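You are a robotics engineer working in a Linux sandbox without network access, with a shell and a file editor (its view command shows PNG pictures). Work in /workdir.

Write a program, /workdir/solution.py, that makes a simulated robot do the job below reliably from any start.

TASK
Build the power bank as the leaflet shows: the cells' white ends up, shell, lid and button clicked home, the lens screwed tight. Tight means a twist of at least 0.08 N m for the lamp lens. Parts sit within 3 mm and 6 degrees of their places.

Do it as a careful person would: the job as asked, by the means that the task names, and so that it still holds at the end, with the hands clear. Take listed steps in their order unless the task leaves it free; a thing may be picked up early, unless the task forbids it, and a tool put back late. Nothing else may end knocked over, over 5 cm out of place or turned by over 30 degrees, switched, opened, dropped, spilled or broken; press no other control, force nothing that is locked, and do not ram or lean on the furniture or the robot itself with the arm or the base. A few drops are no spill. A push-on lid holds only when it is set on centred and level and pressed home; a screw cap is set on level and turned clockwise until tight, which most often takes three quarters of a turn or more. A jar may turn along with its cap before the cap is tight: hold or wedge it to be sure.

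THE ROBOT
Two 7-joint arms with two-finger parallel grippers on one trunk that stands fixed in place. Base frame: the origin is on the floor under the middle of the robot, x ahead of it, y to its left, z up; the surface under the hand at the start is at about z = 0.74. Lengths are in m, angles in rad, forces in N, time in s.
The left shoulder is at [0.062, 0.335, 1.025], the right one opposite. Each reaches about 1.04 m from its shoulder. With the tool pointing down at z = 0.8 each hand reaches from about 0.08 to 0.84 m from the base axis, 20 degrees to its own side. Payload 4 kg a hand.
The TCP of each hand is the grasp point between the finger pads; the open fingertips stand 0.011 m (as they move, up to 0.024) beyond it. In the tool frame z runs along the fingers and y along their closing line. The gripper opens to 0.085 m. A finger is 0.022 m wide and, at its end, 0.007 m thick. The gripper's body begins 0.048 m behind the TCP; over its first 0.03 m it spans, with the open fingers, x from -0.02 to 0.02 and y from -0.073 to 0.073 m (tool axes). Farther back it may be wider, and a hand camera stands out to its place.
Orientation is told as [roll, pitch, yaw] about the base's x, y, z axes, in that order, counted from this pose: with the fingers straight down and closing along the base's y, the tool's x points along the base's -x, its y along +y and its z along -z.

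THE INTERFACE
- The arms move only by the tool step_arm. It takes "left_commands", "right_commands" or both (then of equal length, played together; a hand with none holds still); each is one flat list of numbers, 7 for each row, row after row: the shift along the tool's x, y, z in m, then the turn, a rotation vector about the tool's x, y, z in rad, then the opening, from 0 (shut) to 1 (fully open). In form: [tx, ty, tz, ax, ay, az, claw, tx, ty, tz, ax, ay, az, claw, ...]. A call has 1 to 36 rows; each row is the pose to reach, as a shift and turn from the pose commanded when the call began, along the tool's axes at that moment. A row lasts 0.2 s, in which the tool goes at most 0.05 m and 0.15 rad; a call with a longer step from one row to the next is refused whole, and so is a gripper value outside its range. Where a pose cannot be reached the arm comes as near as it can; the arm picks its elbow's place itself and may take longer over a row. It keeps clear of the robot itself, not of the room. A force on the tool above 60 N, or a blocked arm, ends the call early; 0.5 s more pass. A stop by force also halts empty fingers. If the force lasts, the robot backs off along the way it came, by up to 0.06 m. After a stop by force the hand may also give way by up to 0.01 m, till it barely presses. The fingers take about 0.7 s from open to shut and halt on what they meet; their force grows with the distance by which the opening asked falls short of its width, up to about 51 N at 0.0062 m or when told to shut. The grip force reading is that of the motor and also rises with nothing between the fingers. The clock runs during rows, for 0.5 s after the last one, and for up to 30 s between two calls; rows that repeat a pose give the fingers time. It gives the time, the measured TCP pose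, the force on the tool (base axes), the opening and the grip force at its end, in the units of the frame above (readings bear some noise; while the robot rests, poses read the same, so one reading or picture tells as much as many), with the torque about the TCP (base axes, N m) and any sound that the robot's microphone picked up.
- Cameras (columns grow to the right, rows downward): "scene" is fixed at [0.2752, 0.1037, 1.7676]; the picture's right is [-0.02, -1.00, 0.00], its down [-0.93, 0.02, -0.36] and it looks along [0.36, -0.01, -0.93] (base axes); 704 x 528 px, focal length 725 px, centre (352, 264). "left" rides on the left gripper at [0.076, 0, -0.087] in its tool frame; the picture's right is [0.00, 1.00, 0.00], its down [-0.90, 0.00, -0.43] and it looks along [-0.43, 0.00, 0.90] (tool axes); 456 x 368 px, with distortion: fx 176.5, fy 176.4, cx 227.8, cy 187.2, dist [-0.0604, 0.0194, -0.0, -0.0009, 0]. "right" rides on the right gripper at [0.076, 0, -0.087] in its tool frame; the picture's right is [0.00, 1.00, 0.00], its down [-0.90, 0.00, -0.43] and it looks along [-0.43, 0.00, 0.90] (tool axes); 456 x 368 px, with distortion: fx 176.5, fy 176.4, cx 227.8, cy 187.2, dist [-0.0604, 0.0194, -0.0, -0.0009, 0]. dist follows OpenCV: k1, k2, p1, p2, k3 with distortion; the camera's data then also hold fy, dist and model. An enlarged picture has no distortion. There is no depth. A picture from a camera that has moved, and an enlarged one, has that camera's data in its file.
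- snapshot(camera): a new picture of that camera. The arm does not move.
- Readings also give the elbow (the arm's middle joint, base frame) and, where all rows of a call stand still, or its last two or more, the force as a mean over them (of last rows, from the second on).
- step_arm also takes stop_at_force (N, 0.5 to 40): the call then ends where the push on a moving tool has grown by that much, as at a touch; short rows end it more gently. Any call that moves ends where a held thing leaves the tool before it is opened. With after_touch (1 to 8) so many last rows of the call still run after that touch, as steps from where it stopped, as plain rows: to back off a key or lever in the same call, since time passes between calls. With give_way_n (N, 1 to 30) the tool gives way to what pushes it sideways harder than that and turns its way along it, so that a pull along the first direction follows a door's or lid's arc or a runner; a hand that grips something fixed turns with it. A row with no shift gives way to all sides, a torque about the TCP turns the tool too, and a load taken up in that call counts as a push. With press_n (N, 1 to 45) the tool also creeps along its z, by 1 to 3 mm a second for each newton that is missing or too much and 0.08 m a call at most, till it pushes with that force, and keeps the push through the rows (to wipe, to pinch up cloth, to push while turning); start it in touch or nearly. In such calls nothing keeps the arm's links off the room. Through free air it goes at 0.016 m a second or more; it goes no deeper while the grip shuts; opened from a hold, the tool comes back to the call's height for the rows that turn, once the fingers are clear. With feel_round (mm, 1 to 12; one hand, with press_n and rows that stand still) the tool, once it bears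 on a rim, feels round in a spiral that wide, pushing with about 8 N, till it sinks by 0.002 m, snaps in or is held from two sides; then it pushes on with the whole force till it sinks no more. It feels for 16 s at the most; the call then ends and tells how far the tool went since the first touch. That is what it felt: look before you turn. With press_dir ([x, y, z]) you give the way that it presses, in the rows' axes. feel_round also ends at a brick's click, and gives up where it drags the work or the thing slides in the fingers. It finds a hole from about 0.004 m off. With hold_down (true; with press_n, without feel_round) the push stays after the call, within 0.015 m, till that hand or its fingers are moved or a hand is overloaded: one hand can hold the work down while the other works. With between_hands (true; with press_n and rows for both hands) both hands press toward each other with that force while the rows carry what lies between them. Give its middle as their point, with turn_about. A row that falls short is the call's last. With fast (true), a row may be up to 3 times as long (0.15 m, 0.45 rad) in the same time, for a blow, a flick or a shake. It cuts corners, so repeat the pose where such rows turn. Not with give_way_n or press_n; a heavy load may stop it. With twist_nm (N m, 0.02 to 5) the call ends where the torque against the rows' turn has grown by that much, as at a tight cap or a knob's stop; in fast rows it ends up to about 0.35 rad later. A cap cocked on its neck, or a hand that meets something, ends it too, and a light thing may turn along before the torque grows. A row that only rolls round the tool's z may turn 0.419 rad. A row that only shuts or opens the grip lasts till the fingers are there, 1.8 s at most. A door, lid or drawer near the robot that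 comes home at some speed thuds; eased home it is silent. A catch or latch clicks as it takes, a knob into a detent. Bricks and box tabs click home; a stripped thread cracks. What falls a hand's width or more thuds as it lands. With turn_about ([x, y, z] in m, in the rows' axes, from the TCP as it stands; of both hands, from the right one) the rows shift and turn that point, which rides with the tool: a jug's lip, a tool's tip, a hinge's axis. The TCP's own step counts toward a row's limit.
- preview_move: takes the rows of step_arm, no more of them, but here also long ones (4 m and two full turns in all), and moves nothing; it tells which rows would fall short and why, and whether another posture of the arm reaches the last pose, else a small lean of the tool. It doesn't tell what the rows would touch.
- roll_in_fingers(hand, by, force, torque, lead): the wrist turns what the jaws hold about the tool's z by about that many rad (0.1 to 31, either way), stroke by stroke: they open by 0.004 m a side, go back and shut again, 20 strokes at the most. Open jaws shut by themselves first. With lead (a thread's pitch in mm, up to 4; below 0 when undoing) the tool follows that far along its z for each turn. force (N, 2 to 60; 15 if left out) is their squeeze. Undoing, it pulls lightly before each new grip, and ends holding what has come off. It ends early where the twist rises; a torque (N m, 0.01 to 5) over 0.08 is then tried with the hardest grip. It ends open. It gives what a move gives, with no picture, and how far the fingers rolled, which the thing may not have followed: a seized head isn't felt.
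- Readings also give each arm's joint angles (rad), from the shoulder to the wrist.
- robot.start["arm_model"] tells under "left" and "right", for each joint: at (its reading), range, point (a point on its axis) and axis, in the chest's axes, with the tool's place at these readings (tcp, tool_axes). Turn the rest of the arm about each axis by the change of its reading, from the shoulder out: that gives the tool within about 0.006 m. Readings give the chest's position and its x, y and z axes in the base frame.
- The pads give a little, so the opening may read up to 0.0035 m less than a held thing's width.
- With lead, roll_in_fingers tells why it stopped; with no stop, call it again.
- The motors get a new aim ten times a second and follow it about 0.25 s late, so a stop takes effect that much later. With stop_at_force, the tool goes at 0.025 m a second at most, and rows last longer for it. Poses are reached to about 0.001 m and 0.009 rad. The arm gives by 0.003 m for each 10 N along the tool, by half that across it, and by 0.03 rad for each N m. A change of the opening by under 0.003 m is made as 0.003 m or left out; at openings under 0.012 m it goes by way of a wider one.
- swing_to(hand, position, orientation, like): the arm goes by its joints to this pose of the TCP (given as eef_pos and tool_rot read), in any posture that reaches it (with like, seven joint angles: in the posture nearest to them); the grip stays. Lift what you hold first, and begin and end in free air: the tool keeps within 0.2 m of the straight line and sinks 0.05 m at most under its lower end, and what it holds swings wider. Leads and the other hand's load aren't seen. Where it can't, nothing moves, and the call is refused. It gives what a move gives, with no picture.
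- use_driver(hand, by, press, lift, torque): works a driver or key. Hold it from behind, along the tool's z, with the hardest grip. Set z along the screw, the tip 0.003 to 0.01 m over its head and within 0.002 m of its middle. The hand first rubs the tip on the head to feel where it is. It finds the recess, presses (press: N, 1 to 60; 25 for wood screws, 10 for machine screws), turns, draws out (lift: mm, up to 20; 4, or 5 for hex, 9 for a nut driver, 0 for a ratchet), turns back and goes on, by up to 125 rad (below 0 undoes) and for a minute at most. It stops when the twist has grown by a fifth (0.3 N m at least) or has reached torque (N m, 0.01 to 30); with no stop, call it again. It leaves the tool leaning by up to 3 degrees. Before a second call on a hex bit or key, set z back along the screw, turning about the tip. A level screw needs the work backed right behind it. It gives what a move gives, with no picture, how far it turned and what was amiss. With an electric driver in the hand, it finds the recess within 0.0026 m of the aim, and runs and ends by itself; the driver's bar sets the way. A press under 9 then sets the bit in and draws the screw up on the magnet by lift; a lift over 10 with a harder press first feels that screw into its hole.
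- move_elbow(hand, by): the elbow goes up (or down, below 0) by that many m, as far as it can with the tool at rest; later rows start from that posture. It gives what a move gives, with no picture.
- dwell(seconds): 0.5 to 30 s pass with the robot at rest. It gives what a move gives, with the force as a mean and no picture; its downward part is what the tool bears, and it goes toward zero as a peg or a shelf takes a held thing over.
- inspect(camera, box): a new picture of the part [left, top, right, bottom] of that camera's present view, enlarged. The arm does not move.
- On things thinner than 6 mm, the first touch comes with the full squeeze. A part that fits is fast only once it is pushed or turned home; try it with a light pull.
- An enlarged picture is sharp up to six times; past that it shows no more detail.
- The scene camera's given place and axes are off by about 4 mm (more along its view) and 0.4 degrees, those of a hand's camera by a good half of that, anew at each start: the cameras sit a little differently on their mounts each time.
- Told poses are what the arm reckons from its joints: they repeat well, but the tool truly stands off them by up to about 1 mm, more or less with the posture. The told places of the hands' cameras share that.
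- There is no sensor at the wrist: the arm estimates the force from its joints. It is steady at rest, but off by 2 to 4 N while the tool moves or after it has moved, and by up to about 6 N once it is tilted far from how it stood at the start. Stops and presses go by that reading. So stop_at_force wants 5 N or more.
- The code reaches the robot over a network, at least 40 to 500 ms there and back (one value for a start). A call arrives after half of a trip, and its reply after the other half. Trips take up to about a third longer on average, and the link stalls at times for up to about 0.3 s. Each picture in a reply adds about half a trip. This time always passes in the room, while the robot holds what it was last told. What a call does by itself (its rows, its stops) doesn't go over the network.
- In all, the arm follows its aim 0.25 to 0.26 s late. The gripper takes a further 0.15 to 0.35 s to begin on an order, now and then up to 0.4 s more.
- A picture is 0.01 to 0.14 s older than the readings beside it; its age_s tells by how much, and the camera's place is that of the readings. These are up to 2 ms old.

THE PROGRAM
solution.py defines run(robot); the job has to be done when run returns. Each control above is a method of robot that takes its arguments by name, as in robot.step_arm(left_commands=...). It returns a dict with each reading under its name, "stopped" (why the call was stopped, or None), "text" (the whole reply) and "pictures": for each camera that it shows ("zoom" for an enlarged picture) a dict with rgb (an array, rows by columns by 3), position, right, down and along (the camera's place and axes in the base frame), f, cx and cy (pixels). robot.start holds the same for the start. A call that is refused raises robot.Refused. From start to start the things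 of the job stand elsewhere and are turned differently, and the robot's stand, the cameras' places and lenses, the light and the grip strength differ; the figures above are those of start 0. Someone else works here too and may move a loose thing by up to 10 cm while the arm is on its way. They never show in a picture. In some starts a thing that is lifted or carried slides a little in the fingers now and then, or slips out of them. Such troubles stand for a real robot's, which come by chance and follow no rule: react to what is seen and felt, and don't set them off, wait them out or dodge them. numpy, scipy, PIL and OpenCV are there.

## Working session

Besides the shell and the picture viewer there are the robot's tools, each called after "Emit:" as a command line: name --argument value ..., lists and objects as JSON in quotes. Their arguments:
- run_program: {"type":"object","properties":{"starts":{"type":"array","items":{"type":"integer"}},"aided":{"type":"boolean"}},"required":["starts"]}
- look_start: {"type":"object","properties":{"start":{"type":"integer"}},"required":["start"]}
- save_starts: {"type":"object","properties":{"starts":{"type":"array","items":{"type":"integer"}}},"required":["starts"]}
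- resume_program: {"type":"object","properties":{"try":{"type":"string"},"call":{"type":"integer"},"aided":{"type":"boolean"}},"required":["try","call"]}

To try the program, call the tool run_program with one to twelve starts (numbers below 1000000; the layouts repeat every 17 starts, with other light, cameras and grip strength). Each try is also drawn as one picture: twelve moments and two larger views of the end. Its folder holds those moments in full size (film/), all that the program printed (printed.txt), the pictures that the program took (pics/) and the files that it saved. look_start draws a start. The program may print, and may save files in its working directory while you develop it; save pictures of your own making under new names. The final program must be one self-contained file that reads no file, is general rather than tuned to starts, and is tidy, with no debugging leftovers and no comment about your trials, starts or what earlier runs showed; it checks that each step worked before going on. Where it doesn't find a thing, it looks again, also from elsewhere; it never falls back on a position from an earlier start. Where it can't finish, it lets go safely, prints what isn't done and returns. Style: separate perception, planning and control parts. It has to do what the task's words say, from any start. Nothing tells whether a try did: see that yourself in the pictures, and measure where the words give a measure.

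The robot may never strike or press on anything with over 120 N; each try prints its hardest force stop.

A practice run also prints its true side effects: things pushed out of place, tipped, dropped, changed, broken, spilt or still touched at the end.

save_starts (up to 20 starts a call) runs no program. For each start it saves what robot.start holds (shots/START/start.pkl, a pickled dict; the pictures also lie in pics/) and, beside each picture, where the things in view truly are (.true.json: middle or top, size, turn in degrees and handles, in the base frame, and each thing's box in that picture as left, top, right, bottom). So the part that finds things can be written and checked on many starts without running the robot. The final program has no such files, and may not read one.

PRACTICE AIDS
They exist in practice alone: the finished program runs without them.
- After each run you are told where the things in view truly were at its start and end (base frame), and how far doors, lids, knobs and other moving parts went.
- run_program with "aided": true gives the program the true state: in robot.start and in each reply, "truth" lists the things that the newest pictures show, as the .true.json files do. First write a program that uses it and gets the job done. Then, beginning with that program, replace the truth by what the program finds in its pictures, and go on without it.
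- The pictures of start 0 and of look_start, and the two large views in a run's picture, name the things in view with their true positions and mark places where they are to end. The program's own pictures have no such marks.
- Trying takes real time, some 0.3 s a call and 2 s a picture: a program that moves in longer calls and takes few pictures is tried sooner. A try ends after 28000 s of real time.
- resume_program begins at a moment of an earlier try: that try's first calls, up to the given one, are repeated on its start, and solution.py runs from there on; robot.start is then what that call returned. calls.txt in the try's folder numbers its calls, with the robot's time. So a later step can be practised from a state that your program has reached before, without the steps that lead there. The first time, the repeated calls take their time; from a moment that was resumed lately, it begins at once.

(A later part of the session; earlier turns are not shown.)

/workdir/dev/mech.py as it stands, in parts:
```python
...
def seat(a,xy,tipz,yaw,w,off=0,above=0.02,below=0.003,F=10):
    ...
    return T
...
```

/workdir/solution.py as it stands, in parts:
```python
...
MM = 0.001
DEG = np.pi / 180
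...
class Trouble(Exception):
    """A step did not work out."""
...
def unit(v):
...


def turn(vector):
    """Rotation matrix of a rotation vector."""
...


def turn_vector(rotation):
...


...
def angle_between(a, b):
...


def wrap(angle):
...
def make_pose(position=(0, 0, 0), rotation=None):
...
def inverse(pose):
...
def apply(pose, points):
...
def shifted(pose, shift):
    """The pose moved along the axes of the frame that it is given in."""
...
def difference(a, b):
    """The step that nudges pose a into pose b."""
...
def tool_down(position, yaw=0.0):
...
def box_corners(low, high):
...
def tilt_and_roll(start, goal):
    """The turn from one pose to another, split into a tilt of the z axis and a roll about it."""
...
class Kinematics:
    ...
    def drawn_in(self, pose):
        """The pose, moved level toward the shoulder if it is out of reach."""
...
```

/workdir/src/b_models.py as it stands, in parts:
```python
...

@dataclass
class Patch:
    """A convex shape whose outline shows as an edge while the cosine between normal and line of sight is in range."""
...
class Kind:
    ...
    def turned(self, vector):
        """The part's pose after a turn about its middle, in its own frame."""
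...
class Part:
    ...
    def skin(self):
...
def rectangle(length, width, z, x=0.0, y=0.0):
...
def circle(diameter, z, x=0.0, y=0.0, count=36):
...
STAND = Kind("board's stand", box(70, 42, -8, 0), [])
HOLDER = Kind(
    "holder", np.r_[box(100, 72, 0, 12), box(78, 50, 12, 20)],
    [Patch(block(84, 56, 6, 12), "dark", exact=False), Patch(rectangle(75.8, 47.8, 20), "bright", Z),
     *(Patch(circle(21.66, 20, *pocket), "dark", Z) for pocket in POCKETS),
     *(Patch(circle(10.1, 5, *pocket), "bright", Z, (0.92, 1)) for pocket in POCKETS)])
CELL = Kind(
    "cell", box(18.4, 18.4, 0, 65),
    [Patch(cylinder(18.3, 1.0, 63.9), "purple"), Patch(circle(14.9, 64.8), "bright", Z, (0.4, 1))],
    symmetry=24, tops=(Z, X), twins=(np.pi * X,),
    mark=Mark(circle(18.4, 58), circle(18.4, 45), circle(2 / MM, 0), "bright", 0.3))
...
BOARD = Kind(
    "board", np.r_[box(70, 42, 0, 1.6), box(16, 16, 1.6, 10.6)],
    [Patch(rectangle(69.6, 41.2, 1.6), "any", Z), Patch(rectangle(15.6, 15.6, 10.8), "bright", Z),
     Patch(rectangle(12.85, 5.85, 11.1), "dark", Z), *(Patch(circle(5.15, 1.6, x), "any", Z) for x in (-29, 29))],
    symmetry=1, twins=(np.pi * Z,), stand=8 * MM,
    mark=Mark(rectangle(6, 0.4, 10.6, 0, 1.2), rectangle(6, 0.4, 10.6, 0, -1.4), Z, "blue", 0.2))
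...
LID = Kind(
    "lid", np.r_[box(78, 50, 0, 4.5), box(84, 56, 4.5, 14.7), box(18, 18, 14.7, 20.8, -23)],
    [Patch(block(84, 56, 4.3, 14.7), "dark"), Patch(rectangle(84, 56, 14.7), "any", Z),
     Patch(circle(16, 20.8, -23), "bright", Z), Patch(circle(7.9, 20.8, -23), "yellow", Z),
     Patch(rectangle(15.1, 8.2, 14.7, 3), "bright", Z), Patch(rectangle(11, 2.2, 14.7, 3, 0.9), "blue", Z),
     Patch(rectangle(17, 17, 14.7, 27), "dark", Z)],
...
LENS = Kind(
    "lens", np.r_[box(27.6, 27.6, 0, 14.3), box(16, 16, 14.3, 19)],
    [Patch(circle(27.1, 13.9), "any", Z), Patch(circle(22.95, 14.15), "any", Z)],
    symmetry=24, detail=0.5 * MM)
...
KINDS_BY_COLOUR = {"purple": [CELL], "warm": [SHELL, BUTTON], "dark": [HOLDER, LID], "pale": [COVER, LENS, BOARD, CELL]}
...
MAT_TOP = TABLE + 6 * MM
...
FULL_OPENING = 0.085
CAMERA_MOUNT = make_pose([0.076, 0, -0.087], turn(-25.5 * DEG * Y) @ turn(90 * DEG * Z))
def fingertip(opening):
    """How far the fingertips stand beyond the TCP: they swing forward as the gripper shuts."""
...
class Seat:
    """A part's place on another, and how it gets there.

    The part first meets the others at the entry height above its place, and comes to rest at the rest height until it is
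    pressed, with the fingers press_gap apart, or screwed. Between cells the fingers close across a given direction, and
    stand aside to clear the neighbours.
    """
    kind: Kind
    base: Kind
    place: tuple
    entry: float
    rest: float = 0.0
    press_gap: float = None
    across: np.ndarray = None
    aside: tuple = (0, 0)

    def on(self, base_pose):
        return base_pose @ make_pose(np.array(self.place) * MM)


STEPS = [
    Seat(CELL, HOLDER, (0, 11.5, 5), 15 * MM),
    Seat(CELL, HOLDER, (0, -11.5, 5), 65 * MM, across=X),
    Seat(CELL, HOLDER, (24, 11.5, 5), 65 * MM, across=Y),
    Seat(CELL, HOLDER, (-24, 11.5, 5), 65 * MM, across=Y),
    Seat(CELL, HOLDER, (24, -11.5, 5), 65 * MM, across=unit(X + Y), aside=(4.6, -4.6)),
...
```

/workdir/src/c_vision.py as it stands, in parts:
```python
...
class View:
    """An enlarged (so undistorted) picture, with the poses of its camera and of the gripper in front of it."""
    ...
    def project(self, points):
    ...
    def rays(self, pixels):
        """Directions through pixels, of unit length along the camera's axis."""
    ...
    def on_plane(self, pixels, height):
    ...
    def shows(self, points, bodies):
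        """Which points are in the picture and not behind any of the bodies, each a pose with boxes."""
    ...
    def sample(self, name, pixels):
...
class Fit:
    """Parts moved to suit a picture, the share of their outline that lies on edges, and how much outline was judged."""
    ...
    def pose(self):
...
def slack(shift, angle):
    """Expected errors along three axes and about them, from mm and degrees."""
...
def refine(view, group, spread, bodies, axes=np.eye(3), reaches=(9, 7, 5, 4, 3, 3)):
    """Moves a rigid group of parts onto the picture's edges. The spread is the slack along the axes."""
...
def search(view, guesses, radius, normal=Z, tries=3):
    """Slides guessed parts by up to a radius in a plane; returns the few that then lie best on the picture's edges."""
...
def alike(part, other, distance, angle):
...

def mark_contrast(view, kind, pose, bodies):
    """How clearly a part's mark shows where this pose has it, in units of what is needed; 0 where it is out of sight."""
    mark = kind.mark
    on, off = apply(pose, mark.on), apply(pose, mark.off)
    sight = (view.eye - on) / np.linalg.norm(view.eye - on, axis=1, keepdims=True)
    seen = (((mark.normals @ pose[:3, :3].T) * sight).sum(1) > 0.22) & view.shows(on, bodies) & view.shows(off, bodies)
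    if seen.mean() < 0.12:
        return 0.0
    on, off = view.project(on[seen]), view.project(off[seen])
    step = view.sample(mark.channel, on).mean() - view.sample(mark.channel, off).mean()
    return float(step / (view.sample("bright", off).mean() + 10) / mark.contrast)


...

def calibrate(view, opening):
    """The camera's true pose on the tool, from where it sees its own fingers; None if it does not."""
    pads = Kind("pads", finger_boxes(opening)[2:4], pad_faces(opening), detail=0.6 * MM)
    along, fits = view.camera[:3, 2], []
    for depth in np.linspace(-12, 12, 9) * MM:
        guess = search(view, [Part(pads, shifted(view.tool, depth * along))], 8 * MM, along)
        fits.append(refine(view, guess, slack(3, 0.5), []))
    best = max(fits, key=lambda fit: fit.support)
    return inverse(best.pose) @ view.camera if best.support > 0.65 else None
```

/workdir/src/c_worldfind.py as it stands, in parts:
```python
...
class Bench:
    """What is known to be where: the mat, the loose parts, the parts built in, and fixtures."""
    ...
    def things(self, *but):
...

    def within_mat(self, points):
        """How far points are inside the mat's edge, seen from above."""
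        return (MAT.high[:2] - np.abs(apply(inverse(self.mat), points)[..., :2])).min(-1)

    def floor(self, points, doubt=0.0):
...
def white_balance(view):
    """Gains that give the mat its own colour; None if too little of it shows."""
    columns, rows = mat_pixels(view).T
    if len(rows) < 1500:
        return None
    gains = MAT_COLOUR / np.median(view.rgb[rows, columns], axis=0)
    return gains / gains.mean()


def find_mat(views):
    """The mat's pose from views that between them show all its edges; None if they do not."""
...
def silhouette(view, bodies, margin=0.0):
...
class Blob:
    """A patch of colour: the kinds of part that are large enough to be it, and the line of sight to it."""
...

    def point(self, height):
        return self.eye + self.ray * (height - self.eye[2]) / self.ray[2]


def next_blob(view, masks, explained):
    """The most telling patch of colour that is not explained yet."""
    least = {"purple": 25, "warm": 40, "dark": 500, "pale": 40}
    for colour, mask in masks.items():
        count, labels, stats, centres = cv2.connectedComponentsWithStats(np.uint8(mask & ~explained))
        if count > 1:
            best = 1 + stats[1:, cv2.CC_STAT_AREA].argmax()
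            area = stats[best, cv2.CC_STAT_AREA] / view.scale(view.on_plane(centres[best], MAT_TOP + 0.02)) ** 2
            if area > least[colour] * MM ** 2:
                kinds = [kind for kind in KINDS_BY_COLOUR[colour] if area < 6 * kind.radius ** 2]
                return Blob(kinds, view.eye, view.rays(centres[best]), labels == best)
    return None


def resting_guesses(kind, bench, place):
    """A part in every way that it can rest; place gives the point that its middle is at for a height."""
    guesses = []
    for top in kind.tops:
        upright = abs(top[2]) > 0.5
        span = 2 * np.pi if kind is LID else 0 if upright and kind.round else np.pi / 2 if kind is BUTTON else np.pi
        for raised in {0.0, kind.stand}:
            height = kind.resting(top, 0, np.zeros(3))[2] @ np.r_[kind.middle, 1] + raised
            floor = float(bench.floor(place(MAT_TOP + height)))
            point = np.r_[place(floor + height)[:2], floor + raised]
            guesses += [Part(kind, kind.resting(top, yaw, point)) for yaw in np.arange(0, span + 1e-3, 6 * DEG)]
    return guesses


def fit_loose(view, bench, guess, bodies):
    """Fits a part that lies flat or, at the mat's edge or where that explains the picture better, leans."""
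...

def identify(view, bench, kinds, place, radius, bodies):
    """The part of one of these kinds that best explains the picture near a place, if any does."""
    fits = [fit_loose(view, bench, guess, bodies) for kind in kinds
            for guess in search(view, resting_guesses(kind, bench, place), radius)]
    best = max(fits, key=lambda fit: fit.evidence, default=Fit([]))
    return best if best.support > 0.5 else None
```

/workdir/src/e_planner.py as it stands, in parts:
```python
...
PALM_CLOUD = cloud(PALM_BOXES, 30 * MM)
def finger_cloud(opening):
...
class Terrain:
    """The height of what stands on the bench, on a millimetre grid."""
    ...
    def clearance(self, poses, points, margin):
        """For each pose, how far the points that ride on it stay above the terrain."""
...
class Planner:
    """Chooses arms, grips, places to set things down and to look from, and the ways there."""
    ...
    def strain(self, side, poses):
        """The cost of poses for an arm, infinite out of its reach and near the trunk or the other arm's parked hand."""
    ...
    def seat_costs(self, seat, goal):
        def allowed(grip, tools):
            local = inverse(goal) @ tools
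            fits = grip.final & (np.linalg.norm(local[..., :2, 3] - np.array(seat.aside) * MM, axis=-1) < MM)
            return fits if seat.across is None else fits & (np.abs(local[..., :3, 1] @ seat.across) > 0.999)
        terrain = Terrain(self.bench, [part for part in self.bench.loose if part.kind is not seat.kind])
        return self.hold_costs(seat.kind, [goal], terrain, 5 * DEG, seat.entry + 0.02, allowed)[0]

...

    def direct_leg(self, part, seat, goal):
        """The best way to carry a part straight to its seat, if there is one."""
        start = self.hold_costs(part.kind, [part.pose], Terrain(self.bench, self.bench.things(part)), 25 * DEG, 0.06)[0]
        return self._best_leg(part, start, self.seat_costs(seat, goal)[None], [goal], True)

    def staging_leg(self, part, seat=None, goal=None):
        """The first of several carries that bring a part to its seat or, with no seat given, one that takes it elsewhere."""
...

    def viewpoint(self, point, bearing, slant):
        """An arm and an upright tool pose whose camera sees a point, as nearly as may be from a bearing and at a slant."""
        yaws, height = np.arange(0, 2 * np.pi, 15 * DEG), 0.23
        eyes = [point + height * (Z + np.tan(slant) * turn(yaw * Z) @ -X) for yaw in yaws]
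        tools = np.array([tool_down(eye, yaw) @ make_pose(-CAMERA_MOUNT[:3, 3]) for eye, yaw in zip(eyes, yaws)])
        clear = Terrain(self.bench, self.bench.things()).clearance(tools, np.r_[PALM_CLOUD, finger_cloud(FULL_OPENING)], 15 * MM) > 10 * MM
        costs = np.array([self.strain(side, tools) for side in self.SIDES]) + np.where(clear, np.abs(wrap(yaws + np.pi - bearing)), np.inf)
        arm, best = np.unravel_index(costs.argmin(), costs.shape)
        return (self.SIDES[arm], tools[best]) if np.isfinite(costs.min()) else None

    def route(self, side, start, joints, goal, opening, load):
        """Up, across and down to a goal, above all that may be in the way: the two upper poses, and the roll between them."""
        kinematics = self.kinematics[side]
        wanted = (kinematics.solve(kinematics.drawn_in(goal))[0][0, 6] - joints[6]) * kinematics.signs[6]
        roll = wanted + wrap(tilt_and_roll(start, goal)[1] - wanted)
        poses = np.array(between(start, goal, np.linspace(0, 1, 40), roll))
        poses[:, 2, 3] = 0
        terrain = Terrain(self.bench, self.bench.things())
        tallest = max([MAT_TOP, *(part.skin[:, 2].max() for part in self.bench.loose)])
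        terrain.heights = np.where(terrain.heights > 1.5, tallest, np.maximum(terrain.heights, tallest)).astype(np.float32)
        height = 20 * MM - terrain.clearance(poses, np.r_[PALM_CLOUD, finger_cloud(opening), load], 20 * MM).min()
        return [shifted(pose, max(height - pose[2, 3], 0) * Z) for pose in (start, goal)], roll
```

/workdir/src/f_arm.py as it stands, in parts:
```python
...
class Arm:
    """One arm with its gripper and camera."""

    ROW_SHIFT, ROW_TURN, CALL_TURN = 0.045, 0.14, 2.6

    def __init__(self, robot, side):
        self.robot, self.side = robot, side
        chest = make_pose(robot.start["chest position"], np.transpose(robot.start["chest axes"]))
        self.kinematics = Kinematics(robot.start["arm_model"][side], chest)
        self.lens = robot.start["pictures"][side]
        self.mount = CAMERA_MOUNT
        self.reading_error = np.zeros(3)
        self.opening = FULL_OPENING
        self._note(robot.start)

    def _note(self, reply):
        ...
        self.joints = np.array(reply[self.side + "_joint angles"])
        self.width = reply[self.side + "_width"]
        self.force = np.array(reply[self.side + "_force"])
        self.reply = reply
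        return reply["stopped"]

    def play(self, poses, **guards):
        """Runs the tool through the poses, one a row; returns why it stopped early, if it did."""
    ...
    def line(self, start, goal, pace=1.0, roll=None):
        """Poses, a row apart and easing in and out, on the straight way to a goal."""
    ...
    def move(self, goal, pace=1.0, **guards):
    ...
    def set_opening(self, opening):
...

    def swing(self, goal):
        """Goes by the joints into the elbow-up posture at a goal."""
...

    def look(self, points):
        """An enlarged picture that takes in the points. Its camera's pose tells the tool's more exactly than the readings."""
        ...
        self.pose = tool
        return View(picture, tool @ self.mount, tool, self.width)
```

```bash
cd /workdir
python3 - <<'E'
import re
s=open('src/b_models.py').read()
s=s.replace('''    The part first meets the others at the entry height above its place, and comes to rest at the rest height until it is
    pressed, with the fingers press_gap apart, or screwed. Between cells the fingers close across a given direction, and
    stand aside to clear the neighbours.
''','''    The part comes to rest that far above its place until it is screwed down, or pressed with the fingers press_gap apart.
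    Between cells the fingers close across a given direction, and stand aside to clear the neighbours.
''').replace("    entry: float\n","")
s=re.sub(r"(Seat\(\w+, \w+, \([^)]*\)), \d+ \* MM",r"\1",s)
open('src/b_models.py','w').write(s)

s=open('src/c_vision.py').read()
a=s.index('def mark_contrast'); b=s.index('def calibrate')
s=s[:a]+'''def look_alikes(part):
    return [part.pose, *(part.pose @ part.kind.turned(twin) for twin in part.kind.twins)]


def aligned(part, pose):
    """Of the poses in which a part looks as it does, the one that is turned least from a given pose."""
    poses = [twin @ spin for twin in look_alikes(part) for spin in part.kind.spins]
    best = max(poses, key=lambda other: np.trace(other[:3, :3].T @ pose[:3, :3]))
    return best @ make_pose(rotation=turn(tilt_and_roll(best, pose)[1] * Z)) if part.kind.round else best


def mark_contrast(view, kind, pose, bodies):
    """How clearly a part's mark shows where this pose has it, in units of what is needed; NaN where it is out of sight."""
    mark = kind.mark
    on, off = apply(pose, mark.on), apply(pose, mark.off)
    sight = (view.eye - on) / np.linalg.norm(view.eye - on, axis=1, keepdims=True)
    seen = (((mark.normals @ pose[:3, :3].T) * sight).sum(1) > 0.22) & view.shows(on, bodies) & view.shows(off, bodies)
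    if seen.mean() < 0.12:
        return np.nan
    on, off = view.project(on[seen]), view.project(off[seen])
    step = view.sample(mark.channel, on).mean() - view.sample(mark.channel, off).mean()
    return float(step / (view.sample("bright", off).mean() + 10) / mark.contrast)


def tell_apart(views, part, bench):
    """Turns a part to the look-alike pose in which its mark shows; failing that, to one in which the mark is hidden."""
    if part.kind.mark is None:
        part.told_apart = True
        return
    poses = look_alikes(part)
    contrasts = np.array([[mark_contrast(view, part.kind, pose, bench.bodies(view, part)) for view in views] for pose in poses])
    clearest = np.nan_to_num(contrasts).max(1)
    if clearest.max() > 1:
        part.pose, part.told_apart = poses[clearest.argmax()], True
    elif not part.told_apart:
        part.pose = poses[np.isnan(contrasts).all(1).argmax()]


def fit_held(view, guess):
    """Fits the part between the fingers, in which it may have slid or swung."""
    axes, spread = view.tool[:3, :3], slack((2, 0.7, 2), (1.5, 5, 1.5))
    fits = [refine(view, [guess], spread, [view.fingers], axes)]
    if fits[0].support < 0.85:
        sight = unit(guess.middle - view.eye)
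        held = inverse(view.tool) @ guess.pose
        guesses = [replace(guess, pose=shifted(view.tool @ make_pose(0.015 * Z, turn(swing * Y)) @ make_pose(-0.015 * Z) @ held, depth * sight))
                   for swing in np.arange(-24, 25, 4) * DEG for depth in np.arange(-6, 16, 3) * MM]
        fits += [polish(view, start, spread, [view.fingers], axes) for start in search(view, guesses, 10 * MM, sight, tries=4)]
    return max(fits, key=lambda fit: fit.support + 0.06 * (fit is fits[0]))


'''+s[b:]
open('src/c_vision.py','w').write(s)

s=open('src/c_worldfind.py').read()
s=s.replace('''    def within_mat(self, points):''','''    def built_in(self, kind):
        return next(part for part in self.built if part.kind is kind)

    def top_of_build(self):
        return max(part.skin[:, 2].max() for part in self.built)

    def add(self, part):
        """Notes a part that was found, in place of what was thought to be there or to be it."""
        if part.kind is HOLDER:
            if not self.built:
                yaw = np.arctan2(*aligned(part, self.mat)[1::-1, 0])
                self.built.append(Part(HOLDER, make_pose([*part.pose[:2, 3], MAT_TOP], turn(yaw * Z))))
            return
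        self.loose = [other for other in self.loose if np.linalg.norm(other.middle - part.middle) > 15 * MM
                      and (other.kind is not part.kind or part.kind is CELL)] + [part]
        if part.kind is BOARD and part.pose[2, 3] > self.floor(part.middle) + BOARD.stand / 2 and not self.fixtures:
            self.fixtures.append(Part(STAND, part.pose))

    def within_mat(self, points):''')
s=s.replace('''    def point(self, height):
        return self.eye + self.ray * (height - self.eye[2]) / self.ray[2]
''','')
a=s.index('@dataclass\nclass Blob'); b=s.index('def next_blob')
s=s[:a]+s[b:]
s=s.replace('''"""The most telling patch of colour that is not explained yet."""''','''"""The most telling patch of colour not yet explained: its mask, its middle, and the kinds large enough to be it."""''')
s=s.replace('''                kinds = [kind for kind in KINDS_BY_COLOUR[colour] if area < 6 * kind.radius ** 2]
                return Blob(kinds, view.eye, view.rays(centres[best]), labels == best)''','''                return labels == best, centres[best], [kind for kind in KINDS_BY_COLOUR[colour] if area < 6 * kind.radius ** 2]''')
s=s.replace('''def resting_guesses(kind, bench, place):
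    """A part in every way that it can rest; place gives the point that its middle is at for a height."""
    guesses = []
''','''def resting_guesses(view, bench, kind, pixel):
    """A part with its middle at a pixel, in every way that it can rest."""
    guesses = []
''').replace("floor = float(bench.floor(place(MAT_TOP + height)))","floor = float(bench.floor(view.on_plane(pixel, MAT_TOP + height)))").replace("np.r_[place(floor + height)[:2], floor + raised]","np.r_[view.on_plane(pixel, floor + height)[:2], floor + raised]")
a=s.index('def identify')
s=s[:a]+'''def identify(view, bench, kinds, point, bodies):
    """The part of one of these kinds that best explains the picture round a point, if any does."""
    fits = [fit_loose(view, bench, guess, bodies) for kind in kinds
            for guess in search(view, resting_guesses(view, bench, kind, view.project(point)), 8 * MM + 0.45 * kind.radius)]
    best = max(fits, key=lambda fit: fit.evidence, default=Fit([]))
    return best.parts[0] if best.support > 0.5 else None
'''
open('src/c_worldfind.py','w').write(s)

s=open('src/e_planner.py').read()
s=s.replace("5 * DEG, seat.entry + 0.02, allowed)","5 * DEG, self.bench.top_of_build() - goal[2, 3] + 0.02, allowed)")
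a=s.index('    def viewpoint'); b=s.index('    def route')
s=s[:a]+'''    def viewpoint(self, point, height, bearing, slant, active):
        """An arm, if need be not the active one, and an upright tool pose that see a point as nearly as may be from a bearing."""
        yaws = np.arange(0, 2 * np.pi, 15 * DEG)
        eyes = [point + height * (Z - np.tan(slant) * turn(yaw * Z) @ X) for yaw in yaws]
        tools = np.array([tool_down(eye, yaw) @ make_pose(-CAMERA_MOUNT[:3, 3]) for eye, yaw in zip(eyes, yaws)])
        hand = np.r_[PALM_CLOUD, finger_cloud(FULL_OPENING)]
        clear = Terrain(self.bench, self.bench.things()).clearance(tools, hand, 15 * MM) > 20 * MM
        costs = np.array([self.strain(side, tools) + 0.3 * (side != active) for side in self.SIDES])
        costs += np.where(clear, np.abs(wrap(yaws + np.pi - bearing)), np.inf)
        arm, best = np.unravel_index(costs.argmin(), costs.shape)
        return (self.SIDES[arm], tools[best]) if np.isfinite(costs.min()) else None

    def look_past_load(self, side, over):
        """A pose beside one over the build, from which the camera sees the build past the part in the fingers."""
        poses = np.array([over @ make_pose([-aside, 0, -0.025]) for aside in (0.065, 0.045, 0.025)])
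        return next((pose for pose, strain in zip(poses, self.strain(side, poses)) if np.isfinite(strain)), over)

'''+s[b:]
s=s.replace('''    def direct_leg(self''','''    def next_leg(self, parts, seat):
        """The best next carry toward filling a seat with one of the parts; if they are hemmed in, one that makes room."""
        goal = seat.on(self.bench.built_in(seat.base).pose)
        legs = [self.direct_leg(part, seat, goal) for part in parts if part.told_apart]
        if not any(legs):
            legs = [self.staging_leg(part, seat, goal) for part in parts]
        if any(legs):
            return min(filter(None, legs), key=lambda leg: leg.cost + np.linalg.norm(leg.part.middle - goal[:3, 3]))
        middles = np.array([part.middle for part in parts] + [goal[:3, 3]])
        others = sorted(set(self.bench.loose) - set(parts), key=lambda other: np.linalg.norm(middles - other.middle, axis=1).min())
        return next(filter(None, map(self.staging_leg, others[:3])), None)

    def direct_leg(self''')
open('src/e_planner.py','w').write(s)

s=open('src/f_arm.py').read()
s=s.replace('''        self.mount = CAMERA_MOUNT
        self.reading_error = np.zeros(3)
        self.opening = FULL_OPENING
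''','''        self.mount, self.gains, self.reading_error = CAMERA_MOUNT, np.ones(3), np.zeros(3)
        self.opening, self.snaps = FULL_OPENING, 0
''').replace('''        self.force = np.array(reply[self.side + "_force"])
        self.reply = reply
        return reply["stopped"]''','''        self.snaps += "snap" in reply.get("text", "").partition("heard:")[2]
        return reply.get("stopped")''').replace("return View(picture, tool @ self.mount, tool, self.width)","return View(picture, tool @ self.mount, tool, self.width, self.gains)")
s=s.replace('''    def swing(self''','''    def feel_to(self, goal, speed=0.012):
        """Moves slowly to a goal, or until the tool touches something."""
        return self.move(goal, speed * self.ROW_TIME / self.ROW_SHIFT, stop_at_force=self.TOUCH)

    def press(self, force, **how):
        return self.play([self.pose] * 8, press_n=force, **how)

    def screw(self, angle, torque, pitch):
        return self._note(self.robot.roll_in_fingers(hand=self.side, by=angle, force=15, torque=torque, lead=pitch / MM))

    def swing(self''').replace("ROW_SHIFT, ROW_TURN, CALL_TURN = 0.045, 0.14, 2.6","ROW_TIME, ROW_SHIFT, ROW_TURN, CALL_TURN, TOUCH = 0.2, 0.045, 0.14, 2.6, 9.0")
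s+='''
    def look_at(self, point, radius):
        return self.look(point + radius * np.r_[circle(2 / MM, 0, count=8) @ (self.pose @ self.mount)[:3, :3].T])

    def look_wide(self):
        return self.look(apply(self.pose @ self.mount, rectangle(6, 6, 1)))

    def calibrate(self):
        """Finds how the camera sits on the gripper."""
        for opening in (0.059, 0.045, 0.07):
            self.set_opening(opening)
            tip, side = fingertip(opening), opening / 2 + 0.016
            mount = calibrate(self.look(apply(self.pose, box_corners([0.011, -side, tip - 0.045], [0.011, side, tip + 0.006]))), self.width)
            if mount is not None:
                self.mount = mount
                return
        raise Trouble(f"the {self.side} camera does not show its fingers")
'''
open('src/f_arm.py','w').write(s)
E
cat > src/g_builder.py <<'E'
class Robot:
    """Both arms at the bench: only one works at a time, and the other is parked."""

    def __init__(self, robot):
        self.arms = {side: Arm(robot, side) for side in Planner.SIDES}
        self.arm = self.arms["right"]
        self.bench = self.planner = self.load = None

    def set_up(self):
        """Calibrates the cameras, and finds the mat with one hand over each of its ends."""
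        views = []
        for left, right in ((0.33, -0.25), (0.20, -0.36), (0.40, -0.10)):
            for arm, y in ((self.arms["right"], right), (self.arms["left"], left))[::1 if right < -0.2 else -1]:
                arm.swing(tool_down([0.5, y, 1.05], np.sign(y) * 90 * DEG))
                if arm.mount is CAMERA_MOUNT:
                    arm.calibrate()
                views.append(arm.look_wide())
                arm.gains = arm.gains * white_balance(views[-1])
            mat = find_mat(views)
            if mat is not None:
                self.bench = Bench(mat)
                self.planner = Planner(self.bench, {side: arm.kinematics for side, arm in self.arms.items()})
                self.use("left")
                return
        raise Trouble("the mat is not to be seen")

    def use(self, side):
        if self.arm.side != side:
            self.park()
            self.arm = self.arms[side]
        return self.arm

    def park(self):
        self.travel(Planner.PARKS[self.arm.side])

    def travel(self, goal):
        """Takes the working hand and its load to a goal in free air."""
        arm = self.arm
        load = self.load.skin if self.load else np.zeros((0, 3))
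        (up, over), roll = self.planner.route(arm.side, arm.pose, arm.joints, goal, max(arm.opening, arm.width), load)
        path = [*arm.line(arm.pose, up), *arm.line(up, over, roll=roll), *arm.line(over, goal, pace=0.7), goal]
        stopped = arm.play(map(arm.kinematics.drawn_in, path))
        miss = difference(arm.pose, arm.kinematics.drawn_in(goal))
        if stopped or np.linalg.norm(miss[:3]) > 5 * MM or np.linalg.norm(miss[3:]) > 3 * DEG:
            raise Trouble(stopped or f"the {arm.side} arm did not get to its goal")

    def go_and_look(self, point, height, bearing, slant):
        """Takes a camera to where it sees a point; tells whether one can get there."""
        viewpoint = self.planner.viewpoint(point, height, bearing, slant, self.arm.side)
        if viewpoint:
            self.use(viewpoint[0]).opening = FULL_OPENING
            self.travel(viewpoint[1])
        return bool(viewpoint)


class Scout:
    """Keeps what is known of the bench up to date."""

    FIRST_STATIONS = [(-300, -30), (-100, -30), (100, -30), (300, -30)]
    MORE_STATIONS = [(380, -150), (200, -200), (0, -200), (-200, -200), (-380, -150), (-380, 60), (-200, 60), (0, 60), (200, 60), (380, 60)]

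    def __init__(self, robot):
        self.robot, self.bench = robot, robot.bench

    def sweep(self, point, radius):
        """Identifies whatever shows round a point and is not known yet; tells whether there was any such thing."""
        arm, bench, found = self.robot.arm, self.bench, False
        view = arm.look(point + box_corners([-radius, -radius, 0], [radius, radius, 0]))
        held = [(view.tool @ self.robot.load.pose, self.robot.load.kind.boxes)] if self.robot.load else []
        masks = colour_masks(view, bench)
        explained = silhouette(view, held + [part.body for part in bench.things()], 6 * MM)
        explained |= np.linalg.norm(view.on_plane(np.indices(view.size).T, MAT_TOP) - point, axis=-1) > 1.5 * radius
        for _ in range(25):
            blob = next_blob(view, masks, explained)
            if blob is None:
                break
            pixels, middle, kinds = blob
            kinds = [kind for kind in kinds if kind is CELL or not any(part.kind is kind for part in bench.built)]
            part = None
            if kinds:
                spot = view.on_plane(middle, MAT_TOP + 0.02)
                close = arm.look_at(spot, 0.012 + 1.3 * max(kind.radius for kind in kinds))
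                part = identify(close, bench, kinds, spot, held + bench.bodies(close))
            if part:
                tell_apart([close], part, bench)
                bench.add(part)
                found = True
            shape = silhouette(view, [part.body] if part else [], 6 * MM)
            explained |= shape if (shape & pixels).sum() > 0.2 * pixels.sum() else shape | pixels
        return found

    def survey(self, stations, done=lambda: False, height=0.39):
        for station in stations:
            if done():
                return
            point = apply(self.bench.mat, np.r_[station, 0] * MM)
            if self.robot.go_and_look(point, height, 90 * DEG * np.sign(station[0] + 1), 8 * DEG):
                self.sweep(point, 0.5 * height)

    def find(self, kind, last_seen=None):
        """The loose parts of a kind. If none is known it is sought, first where it was last seen."""
        def known():
            return [part for part in (self.bench.built if kind is HOLDER else self.bench.loose) if part.kind is kind]
        if last_seen is not None and self.robot.go_and_look(np.r_[last_seen[:2], MAT_TOP], 0.32, np.pi, 15 * DEG):
            self.sweep(np.r_[last_seen[:2], MAT_TOP], 0.15)
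        self.survey(self.FIRST_STATIONS, known)
        self.survey(self.MORE_STATIONS, known, height=0.3)
        if not known():
            raise Trouble(f"no {kind.name} is to be seen")
        return known()

    def check(self, part):
        """Looks closely at a loose part and brings its pose up to date; returns the view, or None if the part is gone."""
        view = self.robot.arm.look_at(part.middle, 0.012 + 1.2 * part.kind.radius)
        seen = identify(view, self.bench, [part.kind], part.middle, self.bench.bodies(view, part))
        if seen is None:
            self.bench.loose.remove(part)
            return None
        seen.pose = aligned(seen, part.pose)
        part.told_apart &= alike(seen, part, 6 * MM, 15 * DEG)
        part.pose = seen.pose
        tell_apart([view], part, self.bench)
        return view

    def examine(self, part):
        """Looks at a part from its sides until it is clear which way round it is."""
        views, facing = [], part.pose[:3, 1 if abs(part.pose[2, 1]) < 0.7 else 0]
        bearings = np.arctan2(facing[1], facing[0]) + np.array([0, 180, 90, 270]) * DEG
        for bearing in [*sorted(bearings[:2], key=np.cos), *sorted(bearings[2:], key=np.cos)]:
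            if not part.told_apart and part in self.bench.loose and self.robot.go_and_look(part.middle, 0.25, bearing, 30 * DEG):
                views += filter(None, [self.check(part)])
        if views:
            tell_apart(views, part, self.bench)

    def check_load(self):
        """Measures how the part sits in the fingers."""
        arm, load = self.robot.arm, self.robot.load
        view = arm.look_at(apply(arm.pose, load.middle), 0.01 + 1.1 * load.kind.radius)
        fit = fit_held(view, replace(load, pose=view.tool @ load.pose))
        if fit.support < 0.45:
            raise Trouble(f"the {load.kind.name} does not show in the fingers")
        load.pose = inverse(view.tool) @ aligned(fit.parts[0], view.tool @ load.pose)

    def check_built(self, part):
        """Measures where a part of the build stands; returns how well it showed."""
        arm, load = self.robot.arm, self.robot.load
        view = arm.look_at(part.middle, 0.008 + 1.1 * part.kind.radius)
        bodies = self.bench.bodies(view, part) + ([(view.tool @ load.pose, load.kind.boxes)] if load else [])
        return polish(view, part, slack((2, 2, 0.5), (0.3, 0.3, 2)), bodies)


class Builder:
    """Takes the leaflet's steps one by one."""

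    SQUEEZE, TRIES, PRESS_FORCES, TIGHT, THREAD_PITCH = 7 * MM, 14, (15, 25, 35, 45), 0.15, 1 * MM

    def __init__(self, robot):
        self.robot, self.bench, self.planner, self.scout = robot, robot.bench, robot.planner, Scout(robot)
        self.missed_at = None

    def install(self, seat):
        for _ in range(self.TRIES):
            try:
                leg = self.reach_for_part(seat)
                if leg and self.carry(leg, seat):
                    break
            except Trouble as trouble:
                print(f"{seat.kind.name}: {trouble}")
                self.recover()
        else:
            raise Trouble(f"the {seat.kind.name} could not be built in")
        self.fasten(seat)

    def reach_for_part(self, seat):
        """Plans the next carry and takes the hand over its part. Returns it if all is still as planned there."""
        last_seen, self.missed_at = self.missed_at, None
        parts = self.scout.find(seat.kind, last_seen)
        if not any(part.told_apart for part in parts):
            self.scout.examine(parts[0])
            if parts[0] not in self.bench.loose:
                self.missed_at = parts[0].middle
                return None
            parts = parts[:1]
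        leg = self.planner.next_leg(parts, seat)
        if leg is None:
            self.bench.loose.clear()
            self.scout.survey(Scout.FIRST_STATIONS)
            raise Trouble("there is no way to take it")
        self.robot.use(leg.side).opening = leg.grip.opening
        self.robot.travel(leg.tool @ make_pose(-Planner.HOVER * Z))
        planned = replace(leg.part)
        if self.scout.check(leg.part) is None:
            self.missed_at = planned.middle
            return None
        crowded = self.scout.sweep(np.r_[leg.part.middle[:2], MAT_TOP], 0.08)
        unchanged = alike(leg.part, planned, 4 * MM, 6 * DEG) and leg.part.told_apart >= leg.to_seat
        return leg if unchanged and not crowded else None

    def carry(self, leg, seat):
        """Makes one carry; tells whether it put the part in its seat."""
        self.take(leg)
        try:
            self.put_in(leg, seat) if leg.to_seat else self.set_down(leg, leg.goal)
        except Trouble:
            if self.holding(leg.grip):
                self.set_down(leg, leg.part.pose @ leg.spin, unseen=True)
            else:
                self.missed_at = self.robot.arm.pose[:3, 3]
            raise
        return leg.to_seat

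    def holding(self, grip):
        return self.robot.load is not None and -4.5 * MM < self.robot.arm.width - grip.width < 2.5 * MM

    def take(self, leg):
        arm, name = self.robot.arm, leg.part.kind.name
        arm.move(leg.tool @ make_pose((5 * MM - Planner.HOVER) * Z))
        arm.feel_to(leg.tool, speed=0.025)
        if np.linalg.norm(difference(arm.pose, leg.tool)[:3]) > 2.5 * MM:
            raise Trouble(f"the fingers met something on their way to the {name}")
        arm.set_opening(leg.grip.width - self.SQUEEZE)
        self.robot.load = Part(leg.part.kind, inverse(leg.grip.tool), leg.part.told_apart)
        self.bench.loose.remove(leg.part)
        if not self.holding(leg.grip) or arm.move(shifted(arm.pose, 0.02 * Z), pace=0.3):
            self.missed_at = leg.part.middle
            raise Trouble(f"the fingers did not get hold of the {name}")

    def let_go(self, gap):
        arm = self.robot.arm
        arm.set_opening(gap)
        self.robot.load = None
        arm.move(arm.kinematics.drawn_in(arm.pose @ make_pose(-Planner.HOVER * Z)), pace=0.4)

    def set_down(self, leg, goal, unseen=False):
        """Stands the load on the bench."""
        arm, load = self.robot.arm, self.robot.load
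        self.robot.travel(shifted(goal @ inverse(load.pose), 0.06 * Z))
        if not unseen:
            if self.scout.sweep(np.r_[apply(goal, load.kind.middle)[:2], MAT_TOP], 0.08):
                raise Trouble("something has come to where it was to be set down")
            self.scout.check_load()
        tool = goal @ inverse(load.pose)
        arm.move(shifted(tool, 0.02 * Z), pace=0.4)
        arm.feel_to(shifted(tool, -1.5 * MM * Z))
        arm.move(shifted(arm.pose, 1 * MM * Z))
        self.let_go(leg.grip.opening)
        self.bench.add(replace(load, pose=goal))

    def put_in(self, leg, seat):
        """Lowers the load into its seat, and lets go of it there."""
        arm, load, base = self.robot.arm, self.robot.load, self.bench.built_in(seat.base)
        spin = inverse(seat.on(base.pose)) @ leg.goal
        rise = (self.bench.top_of_build() - leg.goal[2, 3] + 10 * MM) * Z
        for attempt in range(3):
            self.robot.travel(self.planner.look_past_load(arm.side, shifted(seat.on(base.pose) @ spin @ inverse(load.pose), rise)))
            self.measure_base(base)
            goal = seat.on(base.pose) @ spin
            arm.move(shifted(goal @ inverse(load.pose), rise + 8 * MM * Z), pace=0.5)
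            self.scout.check_load()
            tool = goal @ inverse(load.pose)
            if angle_between(tool[:3, 2], -Z) > 8 * DEG:
                raise Trouble("it has swung in the fingers")
            arm.move(shifted(tool, rise), pace=0.3)
            snaps = arm.snaps
            arm.feel_to(shifted(tool, (seat.rest - 1.5 * MM) * Z))
            if not self.holding(leg.grip):
                raise Trouble("it has slipped out of the fingers")
            if arm.pose[2, 3] - tool[2, 3] < seat.rest + 1.8 * MM:
                break
            arm.move(shifted(arm.pose, rise[2] * Z - (arm.pose - tool)[2, 3] * Z), pace=0.3)
        else:
            raise Trouble("it does not go into its seat")
        self.snapped = arm.snaps > snaps
        self.bench.built.append(Part(seat.kind, seat.on(base.pose)))
        if seat.kind is LENS:
            self.robot.load = None
        else:
            self.let_go(leg.grip.width + 8 * MM)

    def measure_base(self, base):
        """Brings the build's pose up to date from the part that the next one goes on."""
        fit = self.scout.check_built(base)
        if fit.support < 0.45:
            raise Trouble(f"the {base.kind.name} does not show where it was")
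        level = make_pose([*fit.pose[:2, 3], base.pose[2, 3]], turn(np.arctan2(fit.pose[1, 0], fit.pose[0, 0]) * Z))
        motion = level @ inverse(base.pose)
        for part in self.bench.built:
            part.pose = motion @ part.pose

    def fasten(self, seat):
        part = self.bench.built[-1]
        if seat.kind is LENS:
            self.screw_tight(part)
        elif seat.press_gap is not None and not self.snapped:
            self.press_home(part, seat.press_gap)
        fit = self.scout.check_built(part)
        if fit.support < 0.4 or not alike(fit.parts[0], part, 3 * MM, 6 * DEG):
            print(f"the {seat.kind.name} does not show in its place")

    def press_home(self, part, gap):
        """Presses on a part's top with the fingertips, harder and harder, until it clicks."""
        arm = self.robot.arm
        top = part.pose[2, 3] + (14.7 * MM if part.kind is LID else part.kind.high[2])
        tool = tool_down([*part.pose[:2, 3], top + fingertip(gap)], np.arctan2(arm.pose[1, 1], arm.pose[0, 1]) - 90 * DEG)
        snaps = arm.snaps
        arm.set_opening(gap)
        arm.move(shifted(tool, 8 * MM * Z), pace=0.4)
        arm.feel_to(shifted(tool, -2 * MM * Z))
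        for force in self.PRESS_FORCES:
            if arm.snaps == snaps:
                arm.press(force)
        arm.move(shifted(tool, Planner.HOVER * Z), pace=0.4)
        arm.opening = FULL_OPENING
        if arm.snaps == snaps:
            raise Trouble(f"the {part.kind.name} did not click")

    def screw_tight(self, part):
        arm = self.robot.arm
        for _ in range(3):
            stopped = arm.screw(16, self.TIGHT, self.THREAD_PITCH)
            if stopped and "torque" in stopped:
                break
        self.let_go(arm.width)

    def recover(self):
        """Opens the fingers a little and backs off."""
        arm = self.robot.arm
        self.let_go(arm.width + 8 * MM)


def run(robot):
    robot, steps = Robot(robot), list(STEPS)
    try:
        robot.set_up()
        builder = Builder(robot)
        builder.scout.survey(Scout.FIRST_STATIONS)
        builder.scout.find(HOLDER)
        while steps:
            builder.install(steps[0])
            steps.pop(0)
    except Trouble as trouble:
        print(f"Stopped: {trouble}. Not done: {', '.join(seat.kind.name for seat in steps)}.")
    if robot.planner:
        robot.park()
E
python3 - <<'E'
s=open('/workdir/src/c_worldfind.py').read()
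s=s.replace('''own colour; None if too little of it shows."""''','''own colour; even ones if too little of it shows."""''').replace('''    if len(rows) < 1500:
        return None''','''    if len(rows) < 1500:
        return np.ones(3)''')
open('/workdir/src/c_worldfind.py','w').write(s)
E
cat > dev/trace.py <<'E'
# ---- dev tracing hooks
import pickle as _pk, time as _time, os as _os, sys as _sys, traceback as _tb
np.set_printoptions(suppress=True,precision=1,linewidth=200,legacy='1.25')
_LOG=open('trace.txt','w'); _N=[0]; _T=[0.0]; _TRUTH={}; _CALLS=[0]; _REC=[]
def _log(*a): print('%4d %5.0f'%(_CALLS[0],_T[0]),*a,file=_LOG,flush=True)
_print=print
def print(*a,**k):
    if 'file' not in k: _log('PRINT',*a); _print('#%d'%_CALLS[0],*[str(x)[:150] for x in a])
    else: _print(*a,**k)
class _Spy:
    def __init__(s,r): s.r=r; s.start=r.start; s.Refused=r.Refused
    def __getattr__(s,n):
        f=getattr(s.r,n)
        def g(**k):
            r=f(**k); _CALLS[0]+=1; _T[0]=r.get('time',_T[0]); s.last=r
            if 'truth' in r: _TRUTH['now']=r['truth']
            t=r.get('text','')
            if r.get('stopped') or 'heard' in t: _log('    reply',n,(r.get('stopped') or '')[:170],[l for l in t.split('\n') if 'heard' in l])
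            if n=='roll_in_fingers': _log('    rolled',r.get('fingers rolled'),r.get('strokes'),r.get('left_eef_pos'),r.get('right_eef_pos'))
            return r
        return g
def _save(view,parts,bodies,tag,**extra):
    _N[0]+=1
    _REC.append(dict(n=_N[0],tag=tag,jpg=cv2.imencode('.png',view.rgb.astype(np.uint8))[1],f=view.focal,c=view.centre,camera=view.camera,tool=view.tool,fingers=view.fingers,parts=[(p.kind.name,p.pose) for p in parts],bodies=bodies,truth=_TRUTH.get('now'),**extra))
    return '<%d>'%_N[0]
def _err(p):
    ts=[t for t in _TRUTH.get('now') or [] if p.kind.name in t['name'] and (p.kind is not CELL or 'lith' in t['name'])]
    if not ts: return ''
    t=min(ts,key=lambda t:np.linalg.norm(p.middle-t['centre'])); return 'err%s tilt %s'%((p.middle-t['centre'])*1e3,t['tilt'])
def _d(p): return '%s %s t%.0f'%(p.kind.name,p.middle*1e3,angle_between(p.pose[:3,2],Z)/DEG)
_U=np.r_[[MM]*3,[DEG]*3]
_identify=identify
def identify(view,bench,kinds,point,bodies):
    p=_identify(view,bench,kinds,point,bodies)
    s=refine(view,[p],_U*1e-3,bodies,reaches=(3,3,3)).support if p else 0
    _log('  identify',_save(view,[p] if p else [],bodies,'identify',kinds=[k.name for k in kinds],point=point,mat=bench.mat),*((_d(p),'s%.2f'%s,_err(p)) if p else ('none',[k.name for k in kinds],point*1e3))); return p
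_masks=colour_masks
def colour_masks(view,bench):
    _log('  sweep',_save(view,bench.things(),[view.fingers],'sweep',mat=bench.mat)); return _masks(view,bench)
_fit_held=fit_held
def fit_held(view,guess):
    f=_fit_held(view,guess); T=inverse(view.tool); a=T@guess.pose; b=T@aligned(f.parts[0],guess.pose)
    _log('  held',_save(view,f.parts,[view.fingers],'held',guess=guess.pose),guess.kind.name,'s%.2f'%f.support,(apply(b,guess.kind.middle)-apply(a,guess.kind.middle))*1e3,turn_vector(b[:3,:3]@a[:3,:3].T)/DEG,_err(f.parts[0])); return f
_cb=Scout.check_built
def check_built(self,part):
    global polish
    keep=polish; got=[]
    def spy(view,p,spread,bodies,*a): got.append((view,bodies)); return keep(view,p,spread,bodies,*a)
    polish=spy
    try: f=_cb(self,part)
    finally: polish=keep
    _log('  built',_save(got[0][0],f.parts,got[0][1],'built',guess=part.pose),part.kind.name,'s%.2f e%.0f'%(f.support,f.extent),difference(part.pose,f.pose)/_U,_err(f.parts[0])); return f
Scout.check_built=check_built
def _wrap(cls,name,after):
    f=getattr(cls,name)
    def g(self,*a,**k):
        t0=_time.process_time(); r=f(self,*a,**k); m=after(self,r,_time.process_time()-t0,*a,**k)
        if m: _log(*m)
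        return r
    setattr(cls,name,g)
_tl=lambda T:round(angle_between(T[:3,2],-Z)/DEG)
_wrap(Planner,'next_leg',lambda s,l,dt,parts,seat:('LEG',_d(l.part),l.side,'w%.0f'%(l.grip.width*1e3),'%d>%d'%(_tl(l.tool),_tl(l.goal@l.grip.tool)),'seat' if l.to_seat else apply(l.goal,l.part.kind.middle)*1e3,'c%.1f %.1fs'%(l.cost,dt)) if l else('NO LEG',))
_wrap(Arm,'feel_to',lambda s,r,dt,goal,**k:('  feel',s.side[0],'left',(s.pose[:3,3]-goal[:3,3])*1e3,'F',np.array(s.robot.last[s.side+'_force']),'w%.1f'%(s.width*1e3),'q',s.joints))
_wrap(Arm,'press',lambda s,r,dt,force,**k:('  press',force,s.pose[:3,3]*1e3,'F',np.array(s.robot.last[s.side+'_force']),'w%.1f'%(s.width*1e3)))
_wrap(Builder,'take',lambda s,r,dt,leg:('  took w%.1f'%(s.robot.arm.width*1e3),))
_wrap(Builder,'install',lambda s,r,dt,seat:('INSTALLED',seat.kind.name))
_wrap(Scout,'examine',lambda s,r,dt,p:('  examined',_d(p),p.told_apart))
_wrap(Arm,'calibrate',lambda s,r,dt:('cal',difference(CAMERA_MOUNT,s.mount)/_U))
_run=run
def run(robot):
    try: _run(_Spy(robot))
    except Exception: _log(_tb.format_exc()); _print(_tb.format_exc()[-900:])
    finally: _pk.dump(_REC,open('rec.pkl','wb')); _print('calls',_CALLS[0],'sim %.0f cpu %.0f'%(_T[0],_time.process_time()))
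E
python3 build.py dev/trace.py && python3 -m pyflakes solution.py 2>&1 | head
```

```text
1655 lines
python3.13: No module named pyflakes
```

Emit:
run_program --starts '[13]' --aided true

```text
start 13: the program ran to its end; ended at 616 s after 288 calls; force stops 0; side effects: none; picture: runs/013_start13/film.png
truly, at the start (base frame, m): lithium cell middle [0.491, 0.112, 0.778], turned -79.0 degrees; lithium cell middle [0.487, 0.338, 0.778], turned -4.0 degrees; lithium cell middle [0.499, 0.282, 0.778], turned -32.0 degrees; lithium cell middle [0.739, -0.026, 0.778], turned -148.0 degrees; lithium cell middle [0.68, 0.131, 0.778], turned 11.0 degrees; lithium cell middle [0.646, 0.361, 0.778], turned -17.0 degrees; contact cover middle [0.629, 0.228, 0.755], turned 167.0 degrees; charging board middle [0.685, -0.08, 0.759], turned -90.0 degrees; power bank shell middle [0.565, -0.085, 0.783], turned -94.0 degrees; power bank lid middle [0.704, -0.23, 0.756], turned -98.0 degrees; power button middle [0.433, -0.196, 0.747], turned 24.0 degrees; lamp lens middle [0.582, -0.239, 0.755], turned 85.0 degrees; cell holder middle [0.595, 0.08, 0.756], turned -90.0 degrees; green work mat middle [0.61, 0.08, 0.747], turned -90.0 degrees
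truly, at the end (base frame, m): lithium cell middle [0.584, 0.079, 0.783], turned -51.0 degrees; lithium cell middle [0.607, 0.104, 0.783], turned -94.0 degrees; lithium cell middle [0.607, 0.056, 0.783], turned -108.0 degrees; lithium cell middle [0.584, 0.056, 0.783], turned -132.0 degrees; lithium cell middle [0.608, 0.079, 0.783], turned -3.0 degrees; lithium cell middle [0.584, 0.103, 0.783], turned -62.0 degrees; contact cover middle [0.596, 0.079, 0.818], turned 90.0 degrees; charging board middle [0.595, 0.079, 0.825], turned -90.0 degrees; power bank shell middle [0.596, 0.079, 0.795], turned -90.0 degrees; power bank lid middle [0.596, 0.079, 0.838], turned -90.0 degrees; power button middle [0.596, 0.052, 0.844], turned 90.0 degrees; lamp lens middle [0.596, 0.102, 0.852], turned 117.0 degrees; white plug middle [0.377, 0.669, 0.751], turned -90.0 degrees
calls 288 sim 616 cpu 37
```

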